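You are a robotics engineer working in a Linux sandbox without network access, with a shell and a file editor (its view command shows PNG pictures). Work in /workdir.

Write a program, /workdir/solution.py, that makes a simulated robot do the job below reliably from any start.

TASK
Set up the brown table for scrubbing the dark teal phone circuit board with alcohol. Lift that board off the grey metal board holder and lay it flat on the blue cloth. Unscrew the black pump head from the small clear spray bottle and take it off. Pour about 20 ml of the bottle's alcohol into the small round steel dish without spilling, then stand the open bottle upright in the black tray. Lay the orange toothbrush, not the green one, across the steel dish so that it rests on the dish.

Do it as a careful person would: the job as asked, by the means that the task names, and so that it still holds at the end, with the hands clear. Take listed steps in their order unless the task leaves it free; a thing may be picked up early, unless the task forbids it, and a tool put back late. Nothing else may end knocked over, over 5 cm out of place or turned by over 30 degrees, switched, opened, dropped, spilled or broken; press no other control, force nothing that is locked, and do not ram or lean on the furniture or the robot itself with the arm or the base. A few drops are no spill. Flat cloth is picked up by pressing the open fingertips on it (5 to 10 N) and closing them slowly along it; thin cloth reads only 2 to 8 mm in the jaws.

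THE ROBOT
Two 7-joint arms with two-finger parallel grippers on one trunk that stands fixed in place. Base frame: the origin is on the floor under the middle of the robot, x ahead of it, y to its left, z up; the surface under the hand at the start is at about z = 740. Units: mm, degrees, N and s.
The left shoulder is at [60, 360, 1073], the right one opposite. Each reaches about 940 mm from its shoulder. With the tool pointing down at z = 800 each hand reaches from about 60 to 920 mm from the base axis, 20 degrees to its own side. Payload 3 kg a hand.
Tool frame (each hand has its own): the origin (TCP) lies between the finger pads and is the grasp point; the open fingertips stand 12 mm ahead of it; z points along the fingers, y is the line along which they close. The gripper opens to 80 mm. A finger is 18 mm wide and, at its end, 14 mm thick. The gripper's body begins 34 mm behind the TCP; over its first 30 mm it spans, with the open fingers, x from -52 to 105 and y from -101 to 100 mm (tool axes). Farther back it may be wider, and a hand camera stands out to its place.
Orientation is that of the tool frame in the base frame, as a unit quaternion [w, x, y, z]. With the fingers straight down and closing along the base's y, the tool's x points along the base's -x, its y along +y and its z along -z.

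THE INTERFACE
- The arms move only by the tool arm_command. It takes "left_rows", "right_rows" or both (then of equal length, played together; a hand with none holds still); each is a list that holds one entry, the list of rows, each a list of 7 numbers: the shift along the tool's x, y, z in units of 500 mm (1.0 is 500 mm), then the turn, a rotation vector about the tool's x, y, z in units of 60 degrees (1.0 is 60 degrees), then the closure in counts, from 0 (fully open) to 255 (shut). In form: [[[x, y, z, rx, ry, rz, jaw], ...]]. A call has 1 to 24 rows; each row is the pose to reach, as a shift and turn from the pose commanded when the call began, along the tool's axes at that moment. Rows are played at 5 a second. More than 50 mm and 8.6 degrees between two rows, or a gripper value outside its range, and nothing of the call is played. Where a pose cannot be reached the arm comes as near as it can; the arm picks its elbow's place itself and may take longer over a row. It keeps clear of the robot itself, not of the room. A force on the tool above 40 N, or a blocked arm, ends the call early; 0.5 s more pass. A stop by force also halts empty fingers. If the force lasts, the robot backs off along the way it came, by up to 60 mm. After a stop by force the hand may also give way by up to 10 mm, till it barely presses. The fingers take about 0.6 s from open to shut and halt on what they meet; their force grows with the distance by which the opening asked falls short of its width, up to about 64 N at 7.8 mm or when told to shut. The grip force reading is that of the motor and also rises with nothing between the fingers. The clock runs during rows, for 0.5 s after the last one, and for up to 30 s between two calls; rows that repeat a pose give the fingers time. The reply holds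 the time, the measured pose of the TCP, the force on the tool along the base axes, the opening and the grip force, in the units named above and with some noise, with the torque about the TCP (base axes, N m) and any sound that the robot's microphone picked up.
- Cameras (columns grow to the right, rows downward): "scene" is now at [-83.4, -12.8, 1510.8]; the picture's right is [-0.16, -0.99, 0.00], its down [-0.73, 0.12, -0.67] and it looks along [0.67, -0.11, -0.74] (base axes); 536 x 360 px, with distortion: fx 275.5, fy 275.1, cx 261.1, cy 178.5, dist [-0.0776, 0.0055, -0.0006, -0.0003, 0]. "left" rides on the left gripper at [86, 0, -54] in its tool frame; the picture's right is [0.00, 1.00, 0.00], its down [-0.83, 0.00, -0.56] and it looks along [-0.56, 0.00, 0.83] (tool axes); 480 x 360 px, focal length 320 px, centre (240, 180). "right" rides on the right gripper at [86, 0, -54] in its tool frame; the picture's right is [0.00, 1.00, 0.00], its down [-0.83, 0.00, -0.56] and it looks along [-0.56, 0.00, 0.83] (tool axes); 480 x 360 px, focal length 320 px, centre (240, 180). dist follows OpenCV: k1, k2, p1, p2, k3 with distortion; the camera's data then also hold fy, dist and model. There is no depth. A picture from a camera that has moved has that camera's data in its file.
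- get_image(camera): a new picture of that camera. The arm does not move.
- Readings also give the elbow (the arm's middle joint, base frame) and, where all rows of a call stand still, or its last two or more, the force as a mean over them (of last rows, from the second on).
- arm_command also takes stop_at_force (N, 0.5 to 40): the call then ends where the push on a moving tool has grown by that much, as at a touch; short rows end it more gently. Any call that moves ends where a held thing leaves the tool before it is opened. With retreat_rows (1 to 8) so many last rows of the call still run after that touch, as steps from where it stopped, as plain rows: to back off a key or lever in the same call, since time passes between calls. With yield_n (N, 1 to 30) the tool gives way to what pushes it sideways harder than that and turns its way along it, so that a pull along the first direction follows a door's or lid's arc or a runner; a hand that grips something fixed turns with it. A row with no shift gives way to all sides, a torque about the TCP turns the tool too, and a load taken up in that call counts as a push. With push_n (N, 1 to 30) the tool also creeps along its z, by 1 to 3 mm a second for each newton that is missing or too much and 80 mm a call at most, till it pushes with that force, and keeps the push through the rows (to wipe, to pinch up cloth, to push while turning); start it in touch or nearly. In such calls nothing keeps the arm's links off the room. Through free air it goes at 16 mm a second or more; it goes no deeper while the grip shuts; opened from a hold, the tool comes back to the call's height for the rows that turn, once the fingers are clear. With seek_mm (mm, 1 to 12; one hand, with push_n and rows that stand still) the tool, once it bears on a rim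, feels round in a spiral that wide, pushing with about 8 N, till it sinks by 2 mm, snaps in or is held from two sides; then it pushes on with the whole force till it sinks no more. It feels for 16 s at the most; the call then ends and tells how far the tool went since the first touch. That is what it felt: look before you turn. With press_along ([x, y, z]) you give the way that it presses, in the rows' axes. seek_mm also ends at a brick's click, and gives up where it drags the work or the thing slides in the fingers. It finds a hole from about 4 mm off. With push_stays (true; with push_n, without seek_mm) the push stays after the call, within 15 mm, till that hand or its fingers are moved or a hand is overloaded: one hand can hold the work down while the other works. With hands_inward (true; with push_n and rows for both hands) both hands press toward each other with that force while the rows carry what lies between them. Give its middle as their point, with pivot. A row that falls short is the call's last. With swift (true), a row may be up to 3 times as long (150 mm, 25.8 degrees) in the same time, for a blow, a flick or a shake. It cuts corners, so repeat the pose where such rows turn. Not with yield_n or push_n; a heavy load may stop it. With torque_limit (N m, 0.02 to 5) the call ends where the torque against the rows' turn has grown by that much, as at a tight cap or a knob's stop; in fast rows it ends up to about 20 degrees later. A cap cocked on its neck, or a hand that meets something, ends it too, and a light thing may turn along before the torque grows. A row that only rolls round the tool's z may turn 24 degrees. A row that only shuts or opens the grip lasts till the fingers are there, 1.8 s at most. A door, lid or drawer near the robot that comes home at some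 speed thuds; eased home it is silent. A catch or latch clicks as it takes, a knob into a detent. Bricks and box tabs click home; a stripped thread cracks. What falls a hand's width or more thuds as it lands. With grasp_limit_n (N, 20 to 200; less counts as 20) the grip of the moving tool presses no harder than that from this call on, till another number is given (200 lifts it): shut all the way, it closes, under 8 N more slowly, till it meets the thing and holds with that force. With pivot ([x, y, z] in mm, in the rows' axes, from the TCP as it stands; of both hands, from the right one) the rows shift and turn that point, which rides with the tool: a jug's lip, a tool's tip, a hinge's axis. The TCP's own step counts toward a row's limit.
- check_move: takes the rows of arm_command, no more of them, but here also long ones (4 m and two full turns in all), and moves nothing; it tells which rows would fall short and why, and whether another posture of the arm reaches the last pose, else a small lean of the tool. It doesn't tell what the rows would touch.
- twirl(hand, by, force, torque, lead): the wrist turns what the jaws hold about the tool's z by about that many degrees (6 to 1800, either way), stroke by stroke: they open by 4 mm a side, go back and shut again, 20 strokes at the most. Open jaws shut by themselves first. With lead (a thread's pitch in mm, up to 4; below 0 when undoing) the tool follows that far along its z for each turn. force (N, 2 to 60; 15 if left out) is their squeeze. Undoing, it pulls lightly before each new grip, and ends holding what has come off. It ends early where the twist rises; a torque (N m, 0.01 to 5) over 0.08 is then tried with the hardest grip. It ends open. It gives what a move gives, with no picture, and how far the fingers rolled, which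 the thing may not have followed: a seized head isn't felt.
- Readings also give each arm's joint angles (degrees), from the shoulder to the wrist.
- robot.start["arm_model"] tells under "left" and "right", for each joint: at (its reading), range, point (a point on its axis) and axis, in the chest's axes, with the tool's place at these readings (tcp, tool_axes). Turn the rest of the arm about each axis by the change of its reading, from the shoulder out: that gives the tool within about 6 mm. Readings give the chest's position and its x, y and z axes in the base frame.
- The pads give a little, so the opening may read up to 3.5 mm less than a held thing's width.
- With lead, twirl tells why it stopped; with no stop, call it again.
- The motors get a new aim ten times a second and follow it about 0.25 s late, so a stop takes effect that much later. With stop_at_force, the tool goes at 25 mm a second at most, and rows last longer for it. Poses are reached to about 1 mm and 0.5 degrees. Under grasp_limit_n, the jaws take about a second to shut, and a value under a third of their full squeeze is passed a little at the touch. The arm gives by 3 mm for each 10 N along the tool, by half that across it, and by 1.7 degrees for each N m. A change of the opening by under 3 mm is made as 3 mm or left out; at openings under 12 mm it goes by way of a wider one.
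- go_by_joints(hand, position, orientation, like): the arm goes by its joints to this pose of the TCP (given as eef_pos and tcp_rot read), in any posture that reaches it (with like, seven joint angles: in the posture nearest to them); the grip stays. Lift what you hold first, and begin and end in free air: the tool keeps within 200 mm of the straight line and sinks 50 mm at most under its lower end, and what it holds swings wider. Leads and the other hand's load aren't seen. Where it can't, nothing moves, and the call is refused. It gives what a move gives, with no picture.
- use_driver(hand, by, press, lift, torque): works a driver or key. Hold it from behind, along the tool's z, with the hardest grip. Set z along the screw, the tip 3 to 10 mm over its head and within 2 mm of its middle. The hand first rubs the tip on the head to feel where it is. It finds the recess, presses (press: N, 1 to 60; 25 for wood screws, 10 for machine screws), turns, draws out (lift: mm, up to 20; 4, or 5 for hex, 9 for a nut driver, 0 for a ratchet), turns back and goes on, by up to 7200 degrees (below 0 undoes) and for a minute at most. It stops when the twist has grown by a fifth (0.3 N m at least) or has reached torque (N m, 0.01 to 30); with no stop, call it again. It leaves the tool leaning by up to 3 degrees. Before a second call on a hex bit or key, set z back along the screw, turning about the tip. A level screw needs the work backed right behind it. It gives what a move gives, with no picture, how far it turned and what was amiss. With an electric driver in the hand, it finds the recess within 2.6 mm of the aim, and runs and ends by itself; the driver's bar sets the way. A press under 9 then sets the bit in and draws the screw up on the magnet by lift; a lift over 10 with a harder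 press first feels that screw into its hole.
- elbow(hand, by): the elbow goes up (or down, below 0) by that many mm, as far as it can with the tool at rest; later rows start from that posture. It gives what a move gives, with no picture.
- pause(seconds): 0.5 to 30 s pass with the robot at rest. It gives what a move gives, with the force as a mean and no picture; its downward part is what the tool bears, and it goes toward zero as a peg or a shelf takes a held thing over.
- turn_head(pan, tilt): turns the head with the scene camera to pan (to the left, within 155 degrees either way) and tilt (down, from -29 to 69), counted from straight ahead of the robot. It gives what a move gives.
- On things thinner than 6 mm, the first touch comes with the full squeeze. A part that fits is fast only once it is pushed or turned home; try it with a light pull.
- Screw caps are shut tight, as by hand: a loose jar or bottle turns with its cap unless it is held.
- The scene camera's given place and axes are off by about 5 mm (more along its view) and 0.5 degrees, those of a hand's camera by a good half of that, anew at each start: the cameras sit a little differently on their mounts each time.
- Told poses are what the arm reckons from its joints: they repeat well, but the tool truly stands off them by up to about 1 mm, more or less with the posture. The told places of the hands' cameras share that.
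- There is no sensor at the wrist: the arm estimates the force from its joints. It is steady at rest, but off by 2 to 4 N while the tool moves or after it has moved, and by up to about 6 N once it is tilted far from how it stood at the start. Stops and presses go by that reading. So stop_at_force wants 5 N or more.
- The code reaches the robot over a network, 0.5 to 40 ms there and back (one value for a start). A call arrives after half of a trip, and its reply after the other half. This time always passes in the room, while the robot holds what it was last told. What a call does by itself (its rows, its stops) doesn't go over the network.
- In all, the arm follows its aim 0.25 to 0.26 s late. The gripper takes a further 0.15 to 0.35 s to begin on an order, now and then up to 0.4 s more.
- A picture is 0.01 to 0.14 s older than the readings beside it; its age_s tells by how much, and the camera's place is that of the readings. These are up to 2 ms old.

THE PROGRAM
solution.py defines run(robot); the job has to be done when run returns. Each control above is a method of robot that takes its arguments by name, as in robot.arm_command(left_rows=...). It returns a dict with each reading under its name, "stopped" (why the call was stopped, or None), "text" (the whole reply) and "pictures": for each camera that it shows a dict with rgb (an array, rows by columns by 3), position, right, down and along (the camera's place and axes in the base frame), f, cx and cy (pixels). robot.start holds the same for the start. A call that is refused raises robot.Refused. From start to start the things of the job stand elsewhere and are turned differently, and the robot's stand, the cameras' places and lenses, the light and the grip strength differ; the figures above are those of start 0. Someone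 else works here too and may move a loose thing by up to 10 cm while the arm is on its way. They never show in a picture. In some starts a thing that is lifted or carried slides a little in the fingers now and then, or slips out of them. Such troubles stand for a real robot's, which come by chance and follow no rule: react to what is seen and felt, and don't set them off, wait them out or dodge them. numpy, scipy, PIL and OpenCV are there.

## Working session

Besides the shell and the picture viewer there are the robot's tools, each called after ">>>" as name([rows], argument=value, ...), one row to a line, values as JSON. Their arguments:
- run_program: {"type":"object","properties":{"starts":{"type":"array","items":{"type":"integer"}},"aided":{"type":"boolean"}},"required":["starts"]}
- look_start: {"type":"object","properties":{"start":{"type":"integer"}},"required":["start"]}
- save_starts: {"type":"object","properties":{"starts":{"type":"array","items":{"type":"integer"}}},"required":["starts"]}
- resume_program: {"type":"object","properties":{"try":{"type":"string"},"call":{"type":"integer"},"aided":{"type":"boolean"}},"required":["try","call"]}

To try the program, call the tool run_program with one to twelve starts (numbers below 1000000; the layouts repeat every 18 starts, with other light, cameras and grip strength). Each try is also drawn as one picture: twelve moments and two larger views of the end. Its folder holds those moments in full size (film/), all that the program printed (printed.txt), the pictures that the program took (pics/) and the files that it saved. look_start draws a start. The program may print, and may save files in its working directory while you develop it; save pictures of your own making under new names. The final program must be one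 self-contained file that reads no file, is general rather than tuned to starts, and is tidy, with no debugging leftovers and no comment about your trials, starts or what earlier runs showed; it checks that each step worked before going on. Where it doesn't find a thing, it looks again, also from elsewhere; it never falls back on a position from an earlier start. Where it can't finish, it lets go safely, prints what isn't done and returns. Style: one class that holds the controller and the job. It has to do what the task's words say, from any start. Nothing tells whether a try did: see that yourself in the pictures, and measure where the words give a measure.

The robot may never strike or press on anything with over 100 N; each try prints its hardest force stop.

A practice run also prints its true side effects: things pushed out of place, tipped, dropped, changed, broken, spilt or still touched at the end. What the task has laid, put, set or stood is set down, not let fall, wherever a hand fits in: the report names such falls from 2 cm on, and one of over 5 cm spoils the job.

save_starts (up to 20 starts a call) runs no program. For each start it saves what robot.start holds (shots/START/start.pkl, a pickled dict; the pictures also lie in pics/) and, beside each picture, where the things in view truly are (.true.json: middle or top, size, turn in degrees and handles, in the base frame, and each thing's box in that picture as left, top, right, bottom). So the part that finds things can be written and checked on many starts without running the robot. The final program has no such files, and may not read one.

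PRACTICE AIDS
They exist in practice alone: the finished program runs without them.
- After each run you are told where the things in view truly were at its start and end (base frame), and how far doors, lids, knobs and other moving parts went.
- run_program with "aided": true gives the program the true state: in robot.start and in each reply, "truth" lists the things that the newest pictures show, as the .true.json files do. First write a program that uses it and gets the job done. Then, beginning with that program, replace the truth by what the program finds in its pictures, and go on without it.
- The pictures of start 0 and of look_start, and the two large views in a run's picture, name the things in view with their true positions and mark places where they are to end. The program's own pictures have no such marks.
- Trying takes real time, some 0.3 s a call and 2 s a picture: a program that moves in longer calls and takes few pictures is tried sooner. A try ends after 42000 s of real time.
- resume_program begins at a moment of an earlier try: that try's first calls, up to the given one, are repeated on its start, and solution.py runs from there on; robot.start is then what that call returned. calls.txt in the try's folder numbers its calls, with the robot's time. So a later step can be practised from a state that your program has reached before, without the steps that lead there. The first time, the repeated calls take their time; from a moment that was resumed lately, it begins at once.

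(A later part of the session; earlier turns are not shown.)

View /workdir/pics/m1.png

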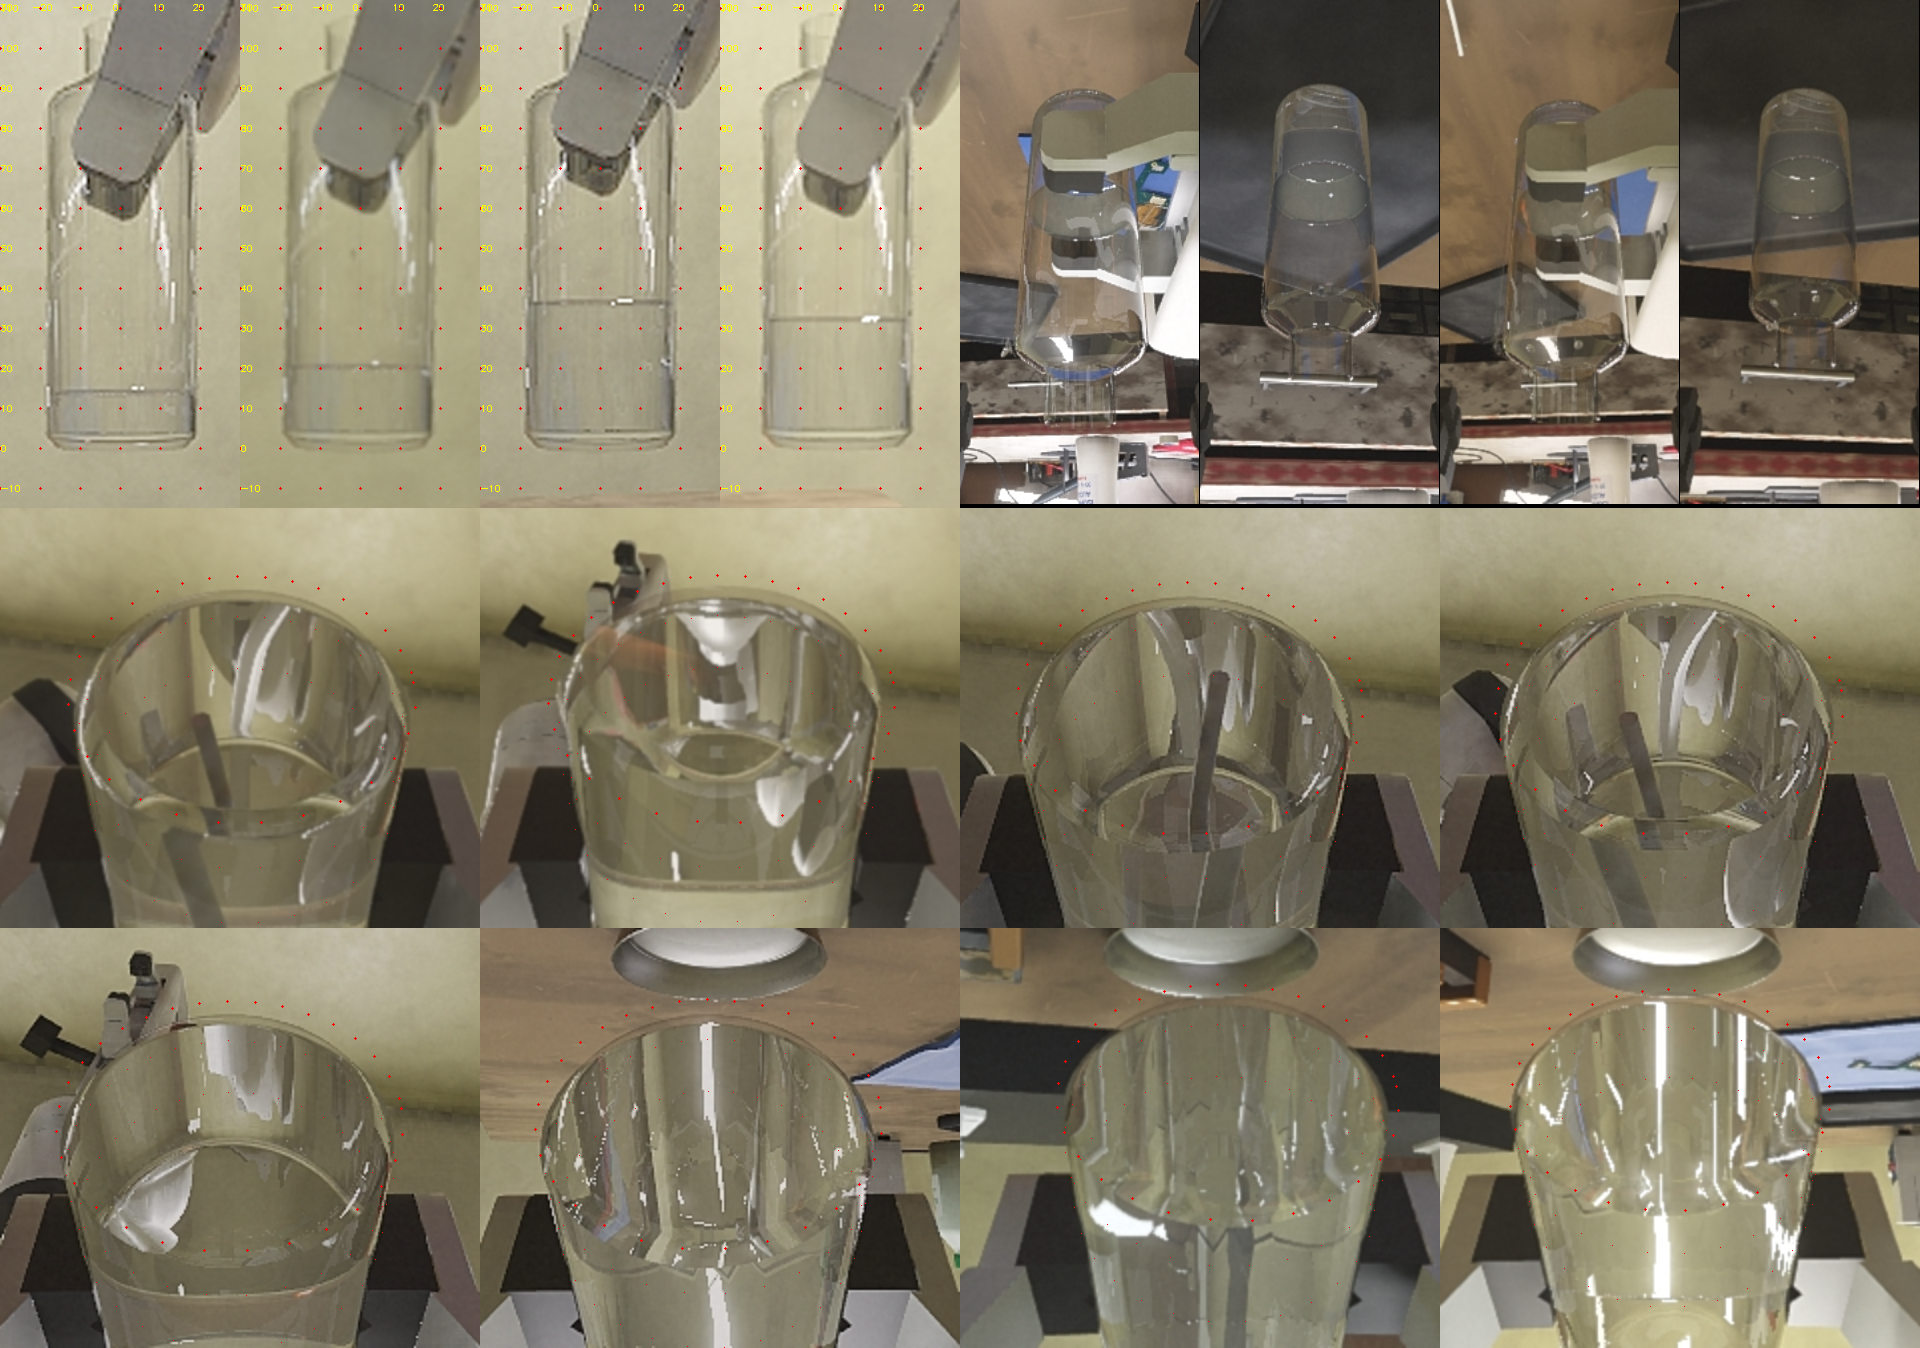

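```bash
cd /workdir; ls; ls dev runs; cat dev/base.py; cat dev/aided.py
```

```text
dev
pics
runs
shots
solution.py
start0
dev:
aided.py
base.py
cal.py
crop.py
ev.py
fing.py
fing2.py
inhand.py
lev.py
mont.py
ortho.py
pour.py
px.py
t1.py
tags.py
vis.py

runs:
002_start0
003_start1
004_start0
005_start0
006_start0
007_start0
008_start0
009_start0
010_start0
011_start1
012_start1
013_start2
013_start3
013_start4
013_start5
013_start6
013_start7
014_start3
015_start5
016_start3
017_start4
import numpy as np, cv2, json, pickle
from scipy.spatial.transform import Rotation as Rot
def Rq(q): return Rot.from_quat([q[1],q[2],q[3],q[0]]).as_matrix()
def qR(R):
    q=Rot.from_matrix(R).as_quat(); return [float(q[3]),float(q[0]),float(q[1]),float(q[2])]
DOWN=np.diag([-1.,1,-1])
def Rz(a): return Rot.from_euler('z',a,degrees=True).as_matrix()
def Ry(a): return Rot.from_euler('y',a,degrees=True).as_matrix()
def Rx(a): return Rot.from_euler('x',a,degrees=True).as_matrix()
def ori(az,tilt=0,roll=0): return Rz(az)@Ry(-tilt)@DOWN@Rz(roll)
class C:
    def __init__(s,robot):
        s.r=robot; s.last=robot.start; s.jaw={'left':0,'right':0}; s.truth={}
        s.note(robot.start)
    def note(s,rep):
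        if 'left_eef_pos' in rep: s.last=rep
        tr=rep.get('truth')
        if tr:
            if isinstance(tr,dict): tr=tr.get('things',tr)
            for t in tr: s.truth[t['name']]=t
        return rep
    def pose(s,h): return np.array(s.last[h+'_eef_pos']),Rq(s.last[h+'_tcp_rot'])
    def move(s,h,p,R=None,jaw=None,step=40,astep=7,**kw):
        for it in range(6):
            p0,R0=s.pose(h)
            if R is None: R=R0
            if jaw is not None: s.jaw[h]=jaw
            d=R0.T@(np.array(p,float)-p0); w=Rot.from_matrix(R0.T@R).as_rotvec(degrees=True)
            n=max(1,int(np.ceil(max(np.linalg.norm(d)/step,np.linalg.norm(w)/astep))))
            rows=[[*(d*k/n/500),*(w*k/n/60),s.jaw[h]] for k in range(1,min(n,24)+1)]
            rep=s.note(s.r.arm_command(**{h+'_rows':[[[float(x) for x in r] for r in rows]]},**kw))
            if n<=24 or rep['stopped']: break
        p1,R1=s.pose(h)
        print('move',h,np.round(p,1),'err',np.round(p1-p,1),round(float(np.degrees(Rot.from_matrix(R1.T@R).magnitude())),1),rep['stopped'],rep[h+'_joint angles'],rep[h+'_force'],rep[h+'_finger_gap'])
        return rep
    def look(s,cam):
        rep=s.note(s.r.get_image(camera=cam)); return rep['pictures'][cam]
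    def aim(s,h,target,R,dist):
        cam=np.array([86,0,-54.]); al=np.array([-.563,0,.826])
        return s.move(h,np.array(target,float)-R@(cam+al*dist),R)
class Kin:
    def __init__(s,m,chest=(0,0,1073.)):
        s.at=np.array(m['at']); s.rng=np.array(m['range']); s.pt=np.array(m['point'])+chest; s.ax=np.array(m['axis']); s.ax/=np.linalg.norm(s.ax,axis=1)[:,None]
        s.tcp=np.array(m['tcp'])+chest; s.R=np.array(m['tool_axes']).T
        s.K=[np.array([[0,-a[2],a[1]],[a[2],0,-a[0]],[-a[1],a[0],0]]) for a in s.ax]
    def fk(s,q):
        R=np.eye(3);t=np.zeros(3);P=[];A=[]
        for i,a in enumerate(np.radians(q-s.at)):
            P.append(R@s.pt[i]+t);A.append(R@s.ax[i])
            Ri=np.eye(3)+np.sin(a)*s.K[i]+(1-np.cos(a))*s.K[i]@s.K[i]
            t=t+R@(s.pt[i]-Ri@s.pt[i]);R=R@Ri
        return R@s.tcp+t,R@s.R,np.array(P),np.array(A)
    def ik(s,p,R,q,like=None,it=60,margin=3):
        q=np.array(q,float); like=q.copy() if like is None else np.array(like,float)
        for k in range(it):
            p1,R1,P,A=s.fk(q)
            e=np.r_[(p-p1)/300,Rot.from_matrix(R@R1.T).as_rotvec()]
            J=np.vstack([np.cross(A,p1-P).T/300,A.T])
            Ji=J.T@np.linalg.inv(J@J.T+1e-3*np.eye(6))
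            mid=s.rng.mean(1); half=(s.rng[:,1]-s.rng[:,0])/2; u=(q-mid)/half
            g=np.radians(like-q)*0.05-0.3*u**11
            dq=Ji@e+((np.eye(7)-Ji@J)@g if k<it-8 else 0)
            dq*=min(1,0.3/max(np.abs(dq).max(),1e-9))
            q=np.clip(q+np.degrees(dq),s.rng[:,0]+margin,s.rng[:,1]-margin)
        p1,R1,P,A=s.fk(q)
        return q,np.linalg.norm(p-p1)+5*np.degrees(Rot.from_matrix(R@R1.T).magnitude()),P
def gapjaw(g): return float(np.clip(255*(1-g/80),0,255))
def show(rep,h):
    print('  >',rep['t'],rep['stopped'],rep[h+'_eef_pos'],rep[h+'_force'],rep[h+'_ft_torque'],'gap',rep[h+'_finger_gap'],rep[h+'_gripper_force'],{k:v for k,v in rep.items() if not k.startswith(('left_','right_','chest','head','left j','right j')) and k not in('text','truth','pictures','t','stopped')})
def tr(rep,*names):
    for t in rep.get('truth',[]):
        if t['name'] in names: print('   T',t)
def goj(c,h,p,R,like):
    rep=c.note(c.r.go_by_joints(hand=h,position=[float(x) for x in p],orientation=qR(R),like=[float(x) for x in like]))
    print('goj',h,rep[h+'_eef_pos'],rep[h+'_joint angles'],rep['stopped']); return rep
def T(c,cam,*names): tr(c.note(c.r.get_image(camera=cam)),*names)
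SIDE={'left':1,'right':-1}
def split(R):
    z=R[:,2]; ax=np.cross([0,0,-1.],z); n=np.linalg.norm(ax)
    sw=ax/max(n,1e-9)*np.arctan2(n,-z[2])
    M=Rot.from_rotvec(-sw).as_matrix()@R@DOWN
    return sw,np.degrees(np.arctan2(M[1,0],M[0,0]))
def join(sw,psi): return Rot.from_rotvec(sw).as_matrix()@Rz(psi)@DOWN
def wrap(a,c=0): return (a-c+180)%360-180+c
def ang(A,B): return np.degrees(Rot.from_matrix(A.T@B).magnitude())
class C2(C):
    def __init__(s,robot):
        super().__init__(robot); s.cmd={h:s.pose(h) for h in SIDE}; s.quiet=False
    def follow(s,h,poses,**kw):
        for i in range(0,len(poses),24):
            p0,R0=s.cmd[h]; part=poses[i:i+24]
            rows=[[float(x) for x in (*(R0.T@(p-p0)/500),*(Rot.from_matrix(R0.T@R).as_rotvec(degrees=True)/60),s.jaw[h])] for p,R in part]
            rep=s.note(s.r.arm_command(**{h+'_rows':[rows]},**kw))
            p,R=s.pose(h); s.cmd[h]=part[-1]
            if rep['stopped'] or np.linalg.norm(p-part[-1][0])>5 or ang(R,part[-1][1])>3:
                s.cmd[h]=(p,R); print('SHORT',h,(rep['stopped'] or '')[:90],p,np.round(part[-1][0])); break
        return rep
    def move(s,h,p,R=None,jaw=None,step=40,astep=7,**kw):
        p0,R0=s.cmd[h]; p=np.array(p,float)
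        if R is None: R=R0
        if jaw is not None: s.jaw[h]=jaw
        (w0,a0),(w1,a1)=split(R0),split(R)
        def head(p): return np.degrees(np.arctan2(p[1]-360*SIDE[h],p[0]-60))
        a0=wrap(a0,head(p0)+SIDE[h]*s.last[h+'_joint angles'][6]); a1=wrap(a1,head(p)-45*SIDE[h])
        if ang(R0,R)<30: a1=wrap(a1,a0)
        n=max(1,int(np.ceil(max(np.linalg.norm(p-p0)/step,(np.degrees(np.linalg.norm(w1-w0))+abs(a1-a0))/astep))))
        rep=s.follow(h,[(p0+(p-p0)*u,join(w0+(w1-w0)*u,a0+(a1-a0)*u)) for u in np.arange(1,n+1)/n],**kw)
        p1,R1=s.pose(h)
        if not s.quiet: print('move',h,np.round(p),'err',np.round(p1-p,1),round(ang(R1,R),1),np.round(rep[h+'_joint angles']).astype(int),rep[h+'_finger_gap'])
        return rep
    def goj(s,h,p,R,like):
        rep=goj(s,h,p,R,like); s.cmd[h]=(np.array(p,float),R); return rep
    def tilt(s): return np.degrees(np.arccos(-s.pose('left')[1][2,0]))
exec(open('/workdir/dev/base.py').read())
TABLE=740.
PROF=np.array([(s,np.interp(s,[0,15,17,20,24,104],[10.5,10.5,13.5,17,19,19])) for s in np.arange(0,104.1,.5)])
def lip_h(th,fwd,clear=2.5):
    t=np.radians(th); s,r=PROF.T
    x=fwd-s*np.sin(t)+(r-9)*np.cos(t); z=-s*np.cos(t)-(r-9)*np.sin(t)
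    need=clear+np.where(np.abs(x+40)<=clear,19,0)+np.where(x>-40,6,0)*(np.abs(x+40)>clear)
    return float((need-z).max())
KEYS=['phone mainboard','microfibre cloth','small spray bottle','spray pump head','steel parts dish','black board tray','toothbrush','circuit board holder']
class A(C2):
    def __init__(s,robot):
        s.prev={}; super().__init__(robot); s.kin={h:Kin(pickle.load(open('/workdir/shots/0/start.pkl','rb'))['arm_model'][h]) for h in SIDE}; s.log=[]; s.quiet=True
    def note(s,rep):
        if 'left_eef_pos' in rep: s.last=rep
        for t in rep.get('truth') or []:
            if t['name']=='toothbrush' and t['centre'][0]>780 and t['centre'][1]>200: continue
            s.truth[t['name']]=t
        return rep
    def look(s,cam,tag=''):
        rep=s.note(s.r.get_image(camera=cam)); pic=rep['pictures'][cam]
        s.log.append(dict(tag=tag,cam=cam,pic=pic,state={k:v for k,v in s.last.items() if k not in('pictures','text')},truth=dict(s.truth)))
        out=[]
        for t in rep.get('truth',[]):
            if t['name'] in KEYS and not (t['name']=='toothbrush' and t['centre'][0]>780 and t['centre'][1]>200):
                v=(tuple(t.get('centre',t.get('top'))),t.get('yaw'),t.get('tilt'))
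                o=s.prev.get(t['name'])
                if o is not None and (np.abs(np.subtract(v[0],o[0])).max()>1.5 or v[2]!=o[2]): out.append(f"{t['name'].split()[-1]} {np.int_(v[0])} y{v[1]} t{v[2]}")
                s.prev[t['name']]=v
        print(f"[{s.last['t']}] {tag} {cam} L{np.int_(s.pose('left')[0])} {s.last['left_finger_gap']} R{np.int_(s.pose('right')[0])} {s.last['right_finger_gap']} |",'; '.join(out))
        return pic
    def where(s,n):
        t=s.truth[n]; return np.array(t.get('centre',t.get('top')),float),t.get('yaw',0)
    def solve(s,h,p,R):
        sg=SIDE[h]; head=np.degrees(np.arctan2(p[1]-360*sg,p[0]-60)); sw,psi=split(R); psi=wrap(psi,head-45*sg)
        K=s.kin[h]; q=np.array([-sg*head,25,0,115,0,40,np.clip(sg*(psi-head),-200,110)])
        like=q.copy()
        for u in (0.5,1):
            q,e,P=K.ik(np.array(p,float),join(sw*u,psi),q,like=like,it=25)
        m=min(np.minimum(q-K.rng[:,0],K.rng[:,1]-q).min(),q[3]-30)
        return (m if e<1 else -e),q
    def grip(s,h,gap=None,force=None):
        kw={} if force is None else dict(grasp_limit_n=force)
        s.jaw[h]=255 if gap is None else gapjaw(gap)
        rep=s.follow(h,[s.cmd[h]]*3,**kw); return rep[h+'_finger_gap']
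    def park(s,h):
        p=np.array([400,400*SIDE[h],1100.]); s.move(h,p,ori(0))
        q=np.array(s.last[h+'_joint angles'])
        if abs(q[2])>25:
            print('reset',h,q); s.goj(h,p,ori(0),[-7,-15,0,130,0,60,-7])
    def rise(s,h,z): p,R=s.cmd[h]; s.move(h,[p[0],p[1],max(z,p[2])],step=20)
    def hover(s,h,name,fn,tag):
        for k in range(4):
            w=s.where(name); p,R=fn(*w); s.move(h,p,R); s.look(h,tag)
            if np.linalg.norm(s.where(name)[0]-w[0])<3: return p,R
            print('MOVED',name)
        return p,R
    def board(s):
        b,yaw=s.where('phone mainboard')
        s.aim('left',b,ori(-20),250); s.look('left','board_far')
        def fn(b,yaw): return b+Rz(yaw)@[-5,0,0]+[0,0,60],ori(wrap(2*yaw,-180)/2,15)
        s.jaw['left']=gapjaw(64)
        p,R=s.hover('left','phone mainboard',fn,'board_near')
        g=p.copy(); g[2]=762.5; g-=R[:,2]*12
        s.move('left',g+[0,0,15],R,step=20); s.look('left','board_pre')
        rep=s.move('left',g,R,step=3,stop_at_force=6)
        print('board gap',s.grip('left',force=20),s.pose('left')[0])
        s.move('left',g+[0,0,25],step=6); s.look('left','board_held')
        s.move('left',g+[0,0,130],step=20); s.look('left','board_held')
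        def place(cl,_):
            best=None
            for back in np.arange(0,60,10):
                u=cl[:2]-[60,360]; az=np.degrees(np.arctan2(u[1],u[0])); q=cl.copy(); q[:2]-=u/np.linalg.norm(u)*back
                q[2]=745+g[2]-764.5
                if s.solve('left',q,ori(az,15))[0]>8: break
            print('back',back)
            return q+[0,0,150 if not s.low else 60],ori(az,15)
        s.low=False; p,R=s.hover('left','microfibre cloth',place,'cloth_far')
        s.low=True; p,R=s.hover('left','microfibre cloth',place,'cloth_near')
        s.move('left',p-[0,0,45],step=15)
        s.move('left',p-[0,0,66],step=3,stop_at_force=5); print('board down',s.pose('left')[0][2]-(p[2]-60))
        s.grip('left',64); s.rise('left',850); s.look('left','board_done')
        s.rise('left',960)
    def bottle(s):
        S=np.array([560,-30,885.]); RL=ori(-100,90); s.S=S; s.RL=RL
        s.move('left',[560,300,1000],ori(-90,30))
        s.move('left',S-RL[:,2]*220,RL)
        b,_=s.where('small spray bottle')
        s.aim('right',b+[0,0,50],ori(10),260); s.look('right','bottle_far')
        s.jaw['right']=gapjaw(60)
        p,R=s.hover('right','small spray bottle',lambda b,y:(np.r_[b[:2],905],ori(-10)),'bottle_near')
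        g=np.r_[p[:2],843.]
        s.move('right',g,step=10); s.look('right','bottle_pre')
        print('cap gap',s.grip('right',force=40))
        s.move('right',g+[0,0,30],step=8); s.look('right','bottle_held')
        s.move('right',S+[0,0,65],step=20); s.look('right','bottle_held')
        s.level('level0')
        s.move('left',S-RL[:,2]*60,RL); s.look('left','take_near')
        s.move('left',S,RL,step=15)
        print('body gap',s.grip('left',force=60)); s.look('left','left_held')
        for k in range(3):
            rep=s.note(s.r.twirl(hand='right',by=-720,force=40,lead=-3,torque=1.5)); s.cmd['right']=s.pose('right')
            print(rep['stopped'],rep.get('fingers rolled'),rep['text'].splitlines()[-1])
            if 'come off' in rep['text']: break
        s.look('right','twirled'); s.look('left','left_held')
        p,R=s.pose('right')
        s.move('right',[p[0],p[1],S[2]+65+2],step=1,stop_at_force=5)
        s.grip('right',60); s.look('right','cap_loose')
        s.rise('right',1040)
        s.move('right',[S[0],S[1]-120,1040],ori(90,0))
        s.move('right',[S[0],S[1]-140,1040],ori(0,0))
        RR=ori(100,90,180); G=S+[0,0,70]
        s.move('right',[S[0],S[1]-200,1020],ori(-60,0))
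        s.move('right',G-RR[:,2]*150,RR); print(s.last['right_joint angles']); s.look('right','cap_side_far')
        s.move('right',G-RR[:,2]*50,RR); s.look('right','cap_side_near')
        s.move('right',G,RR,step=12)
        print('cap gap',s.grip('right',force=30))
        s.move('right',G+[0,0,15],step=5); s.move('right',G+[0,0,115],step=15); s.look('right','pump_held')
        s.move('right',G+[0,0,115]-RR[:,2]*120,step=20)
        # free spot
        obs=[(s.where('steel parts dish')[0],75),(s.where('microfibre cloth')[0],130),(s.where('black board tray')[0],125),(s.where('circuit board holder')[0],90)]
        tb,ty=s.where('toothbrush'); obs+=[(tb+Rz(ty)@[u,0,0],25) for u in range(-90,91,30)]
        best=None
        x0=b[0]
        for x in np.arange(x0-70,x0+130,20):
            for y in range(-330,60,20):
                for az in (-60,-30,0,30,60,90):
                    pts=[np.array([x,y,0])+Rz(az)@[u,0,0] for u in (-30,0,30,60,95)]
                    d=min(np.linalg.norm((q-o)[:2])-r for q in pts for o,r in obs)
                    sc=min(d,60)-abs(y+150)*.02-abs(az)*.02
                    if best is None or sc>best[0]: best=(sc,x,y,az)
        _,x,y,az=best; print('spot',best)
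        s.move('right',[560,-250,930],ori(-40))
        s.move('right',[x,y,830],ori(az)); s.look('right','pump_over')
        s.move('right',[x,y,765],step=20); s.move('right',[x,y,748],step=3,stop_at_force=5)
        s.grip('right',50); s.rise('right',850); s.look('right','pump_done')
    def level(s,tag):
        R=ori(-100,78)
        for dz in (0,-12):
            s.move('left',s.S-s.RL[:,2]*165+[0,0,80+dz],R); s.look('left',tag)
        s.move('left',s.S-s.RL[:,2]*165,s.RL)
    def pour(s,top=89,hold=3):
        D,_=s.where('steel parts dish')
        if s.solve('right',D+[-30,-60,170],ori(45))[0]>0:
            s.rise('right',950); s.move('right',[500,-200,1000],ori(30))
        s.park('right'); s.look('scene','prepour')
        obs=[(s.where('microfibre cloth')[0],120),(s.where('black board tray')[0],115),(s.where('spray pump head')[0],80)]
        hc,_=s.where('circuit board holder'); obs+=[(hc+[u,v,0],25) for u in (-25,25) for v in (-45,0,45,65)]
        tb,ty=s.where('toothbrush'); obs+=[(tb+Rz(ty)@[u,0,0],10) for u in range(-90,91,30)]
        def pose(D,az,th,h=None,fwd=-28):
            R=ori(az,90-th); lip=np.r_[D[:2],TABLE]+Rz(az)[:,0]*fwd+[0,0,lip_h(th,fwd) if h is None else h]
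            return lip-R@np.array([-66,0,9.]),R
        def choose(D):
            best=None
            for az in range(-180,31,15):
                d=min(np.linalg.norm((D-Rz(az)[:,0]*u-o)[:2])-r for u in (60,90,120,140) for o,r in obs)
                m=min(s.solve('left',*pose(D,az,th))[0] for th in (55,90))
                sc=min(d,55)+min(m,15)*3-abs(az+100)*.05
                if best is None or sc>best[0]: best=(sc,az,d,m)
            print('pour az',best); return best[1]
        for k in range(3):
            D,_=s.where('steel parts dish'); az=choose(D)
            p,R=s.cmd['left']; s.move('left',p,ori(-100,45),astep=4) if k==0 else None
            s.move('left',*pose(D,az,55,150,-60),step=20,astep=4); s.look('left','dish_left')
            s.move('left',*pose(D,az,60,90,-40),step=15,astep=4); s.look('left','dish_left2'); s.look('scene','pour')
            if np.linalg.norm(s.where('steel parts dish')[0]-D)<3: break
            print('MOVED dish'); s.rise('left',900)
        s.move('left',*pose(D,az,70),astep=2,step=10)
        s.follow('left',[pose(D,az,t) for t in [74,78,82,86]+[top]*hold]); print('tilt',s.tilt())
        s.follow('left',[pose(D,az,t) for t in (84,77,70)])
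        s.note(s.r.pause(seconds=2)); s.look('left','poured')
        s.move('left',*pose(D,az,50,130),step=15,astep=4)
        s.move('left',s.S,ori(-100,45),step=20,astep=4); s.move('left',s.S,s.RL,astep=4); s.look('left','left_held')
    def tray(s):
        S=s.S; RN=ori(-10,25,0); RN=Rot.from_rotvec(-25*ori(-10)[:,1],degrees=True).as_matrix()@ori(-10)
        N=S+[0,0,38]
        s.jaw['right']=gapjaw(55)
        s.move('right',N-RN[:,2]*70+[0,0,30],RN); s.look('right','neck_far')
        s.move('right',N-RN[:,2]*40,RN,step=15); s.look('right','neck_near')
        s.move('right',N,RN,step=10); s.look('right','neck_pre')
        print('neck gap',s.grip('right',force=40),s.last['right_joint angles'])
        s.grip('left',80); s.move('left',S-s.RL[:,2]*60,step=15); s.move('left',S-s.RL[:,2]*165); s.look('right','neck_held')
        s.level('level1')
        s.move('left',[560,300,1000],ori(-90,30)); s.park('left')
        def fn(t,yaw):
            u=t[:2]-[60,-360]; az0=np.degrees(np.arctan2(u[1],u[0]))
            for back in (0,15,30,45):
                q=t.copy(); q[:2]-=u/np.linalg.norm(u)*back; q[2]=744+76
                m,az=max((min(s.solve('right',q,ori(az0+a,25))[0],20)-abs(a)*.05,az0+a) for a in (0,30,60,90))
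                if m>8: break
            print('tray',back,az,m)
            return q+[0,0,s.up],ori(az,25)
        s.up=100; s.hover('right','black board tray',fn,'tray_far')
        s.up=40; p,R=s.hover('right','black board tray',fn,'tray_near')
        s.move('right',p-[0,0,30],step=10); s.move('right',p-[0,0,46],step=2,stop_at_force=5); print('bottle down',s.pose('right')[0][2])
        s.grip('right',55); p,R=s.cmd['right']; s.move('right',p-R[:,2]*60,step=12); s.look('right','tray_done'); s.rise('right',960)
    def brush(s):
        tb,ty=s.where('toothbrush')
        s.aim('right',tb,ori(10),280); s.look('right','brush_far')
        D,_=s.where('steel parts dish')
        tilt=0 if s.solve('right',np.r_[D[:2],770],ori(40))[0]>15 else 20
        def fn(tb,ty):
            g=tb+Rz(ty)@[s.off,0,0]; g[2]=741.5+12+(3 if tilt else 0)
            m,az=max((min(s.solve('right',g,ori(a,tilt))[0],30)-abs(wrap(a-30))*.05,a) for a in (ty,ty+180))
            return g+[0,0,70],ori(az,tilt)
        s.off=-12; s.jaw['right']=gapjaw(40)
        p,R=s.hover('right','toothbrush',fn,'brush_near')
        s.move('right',p-[0,0,55],step=20); s.look('right','brush_pre'); s.move('right',p-[0,0,70],step=3,stop_at_force=6)
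        print('brush gap',s.grip('right',force=25),s.pose('right')[0]); z=s.cmd['right'][0][2]
        s.move('right',p-[0,0,45],step=6); s.look('right','brush_held'); s.rise('right',900); s.look('right','brush_held')
        def fn(D,_):
            az=np.degrees(np.arctan2(D[1]+360,D[0]-60)); return np.r_[D[:2],z+19+s.up],ori(az,tilt)
        s.up=130; s.hover('right','steel parts dish',fn,'brushdish_far')
        s.up=50; p,R=s.hover('right','steel parts dish',fn,'brushdish_near')
        s.move('right',p-[0,0,42],step=15); s.move('right',p-[0,0,58],step=2,stop_at_force=5); print('brush down',s.pose('right')[0][2]-z)
        s.grip('right',30); s.move('right',p,step=10); s.rise('right',900); s.look('right','brush_done')
        s.park('right'); s.look('scene','end')
    def all(s):
        try:
            s.park('left'); s.park('right'); s.note(s.r.turn_head(pan=-3,tilt=50)); s.look('scene','survey')
            s.board(); s.bottle(); s.pour(); s.tray(); s.brush()
        finally:
            pickle.dump(s.log,open('log.pkl','wb'))
```

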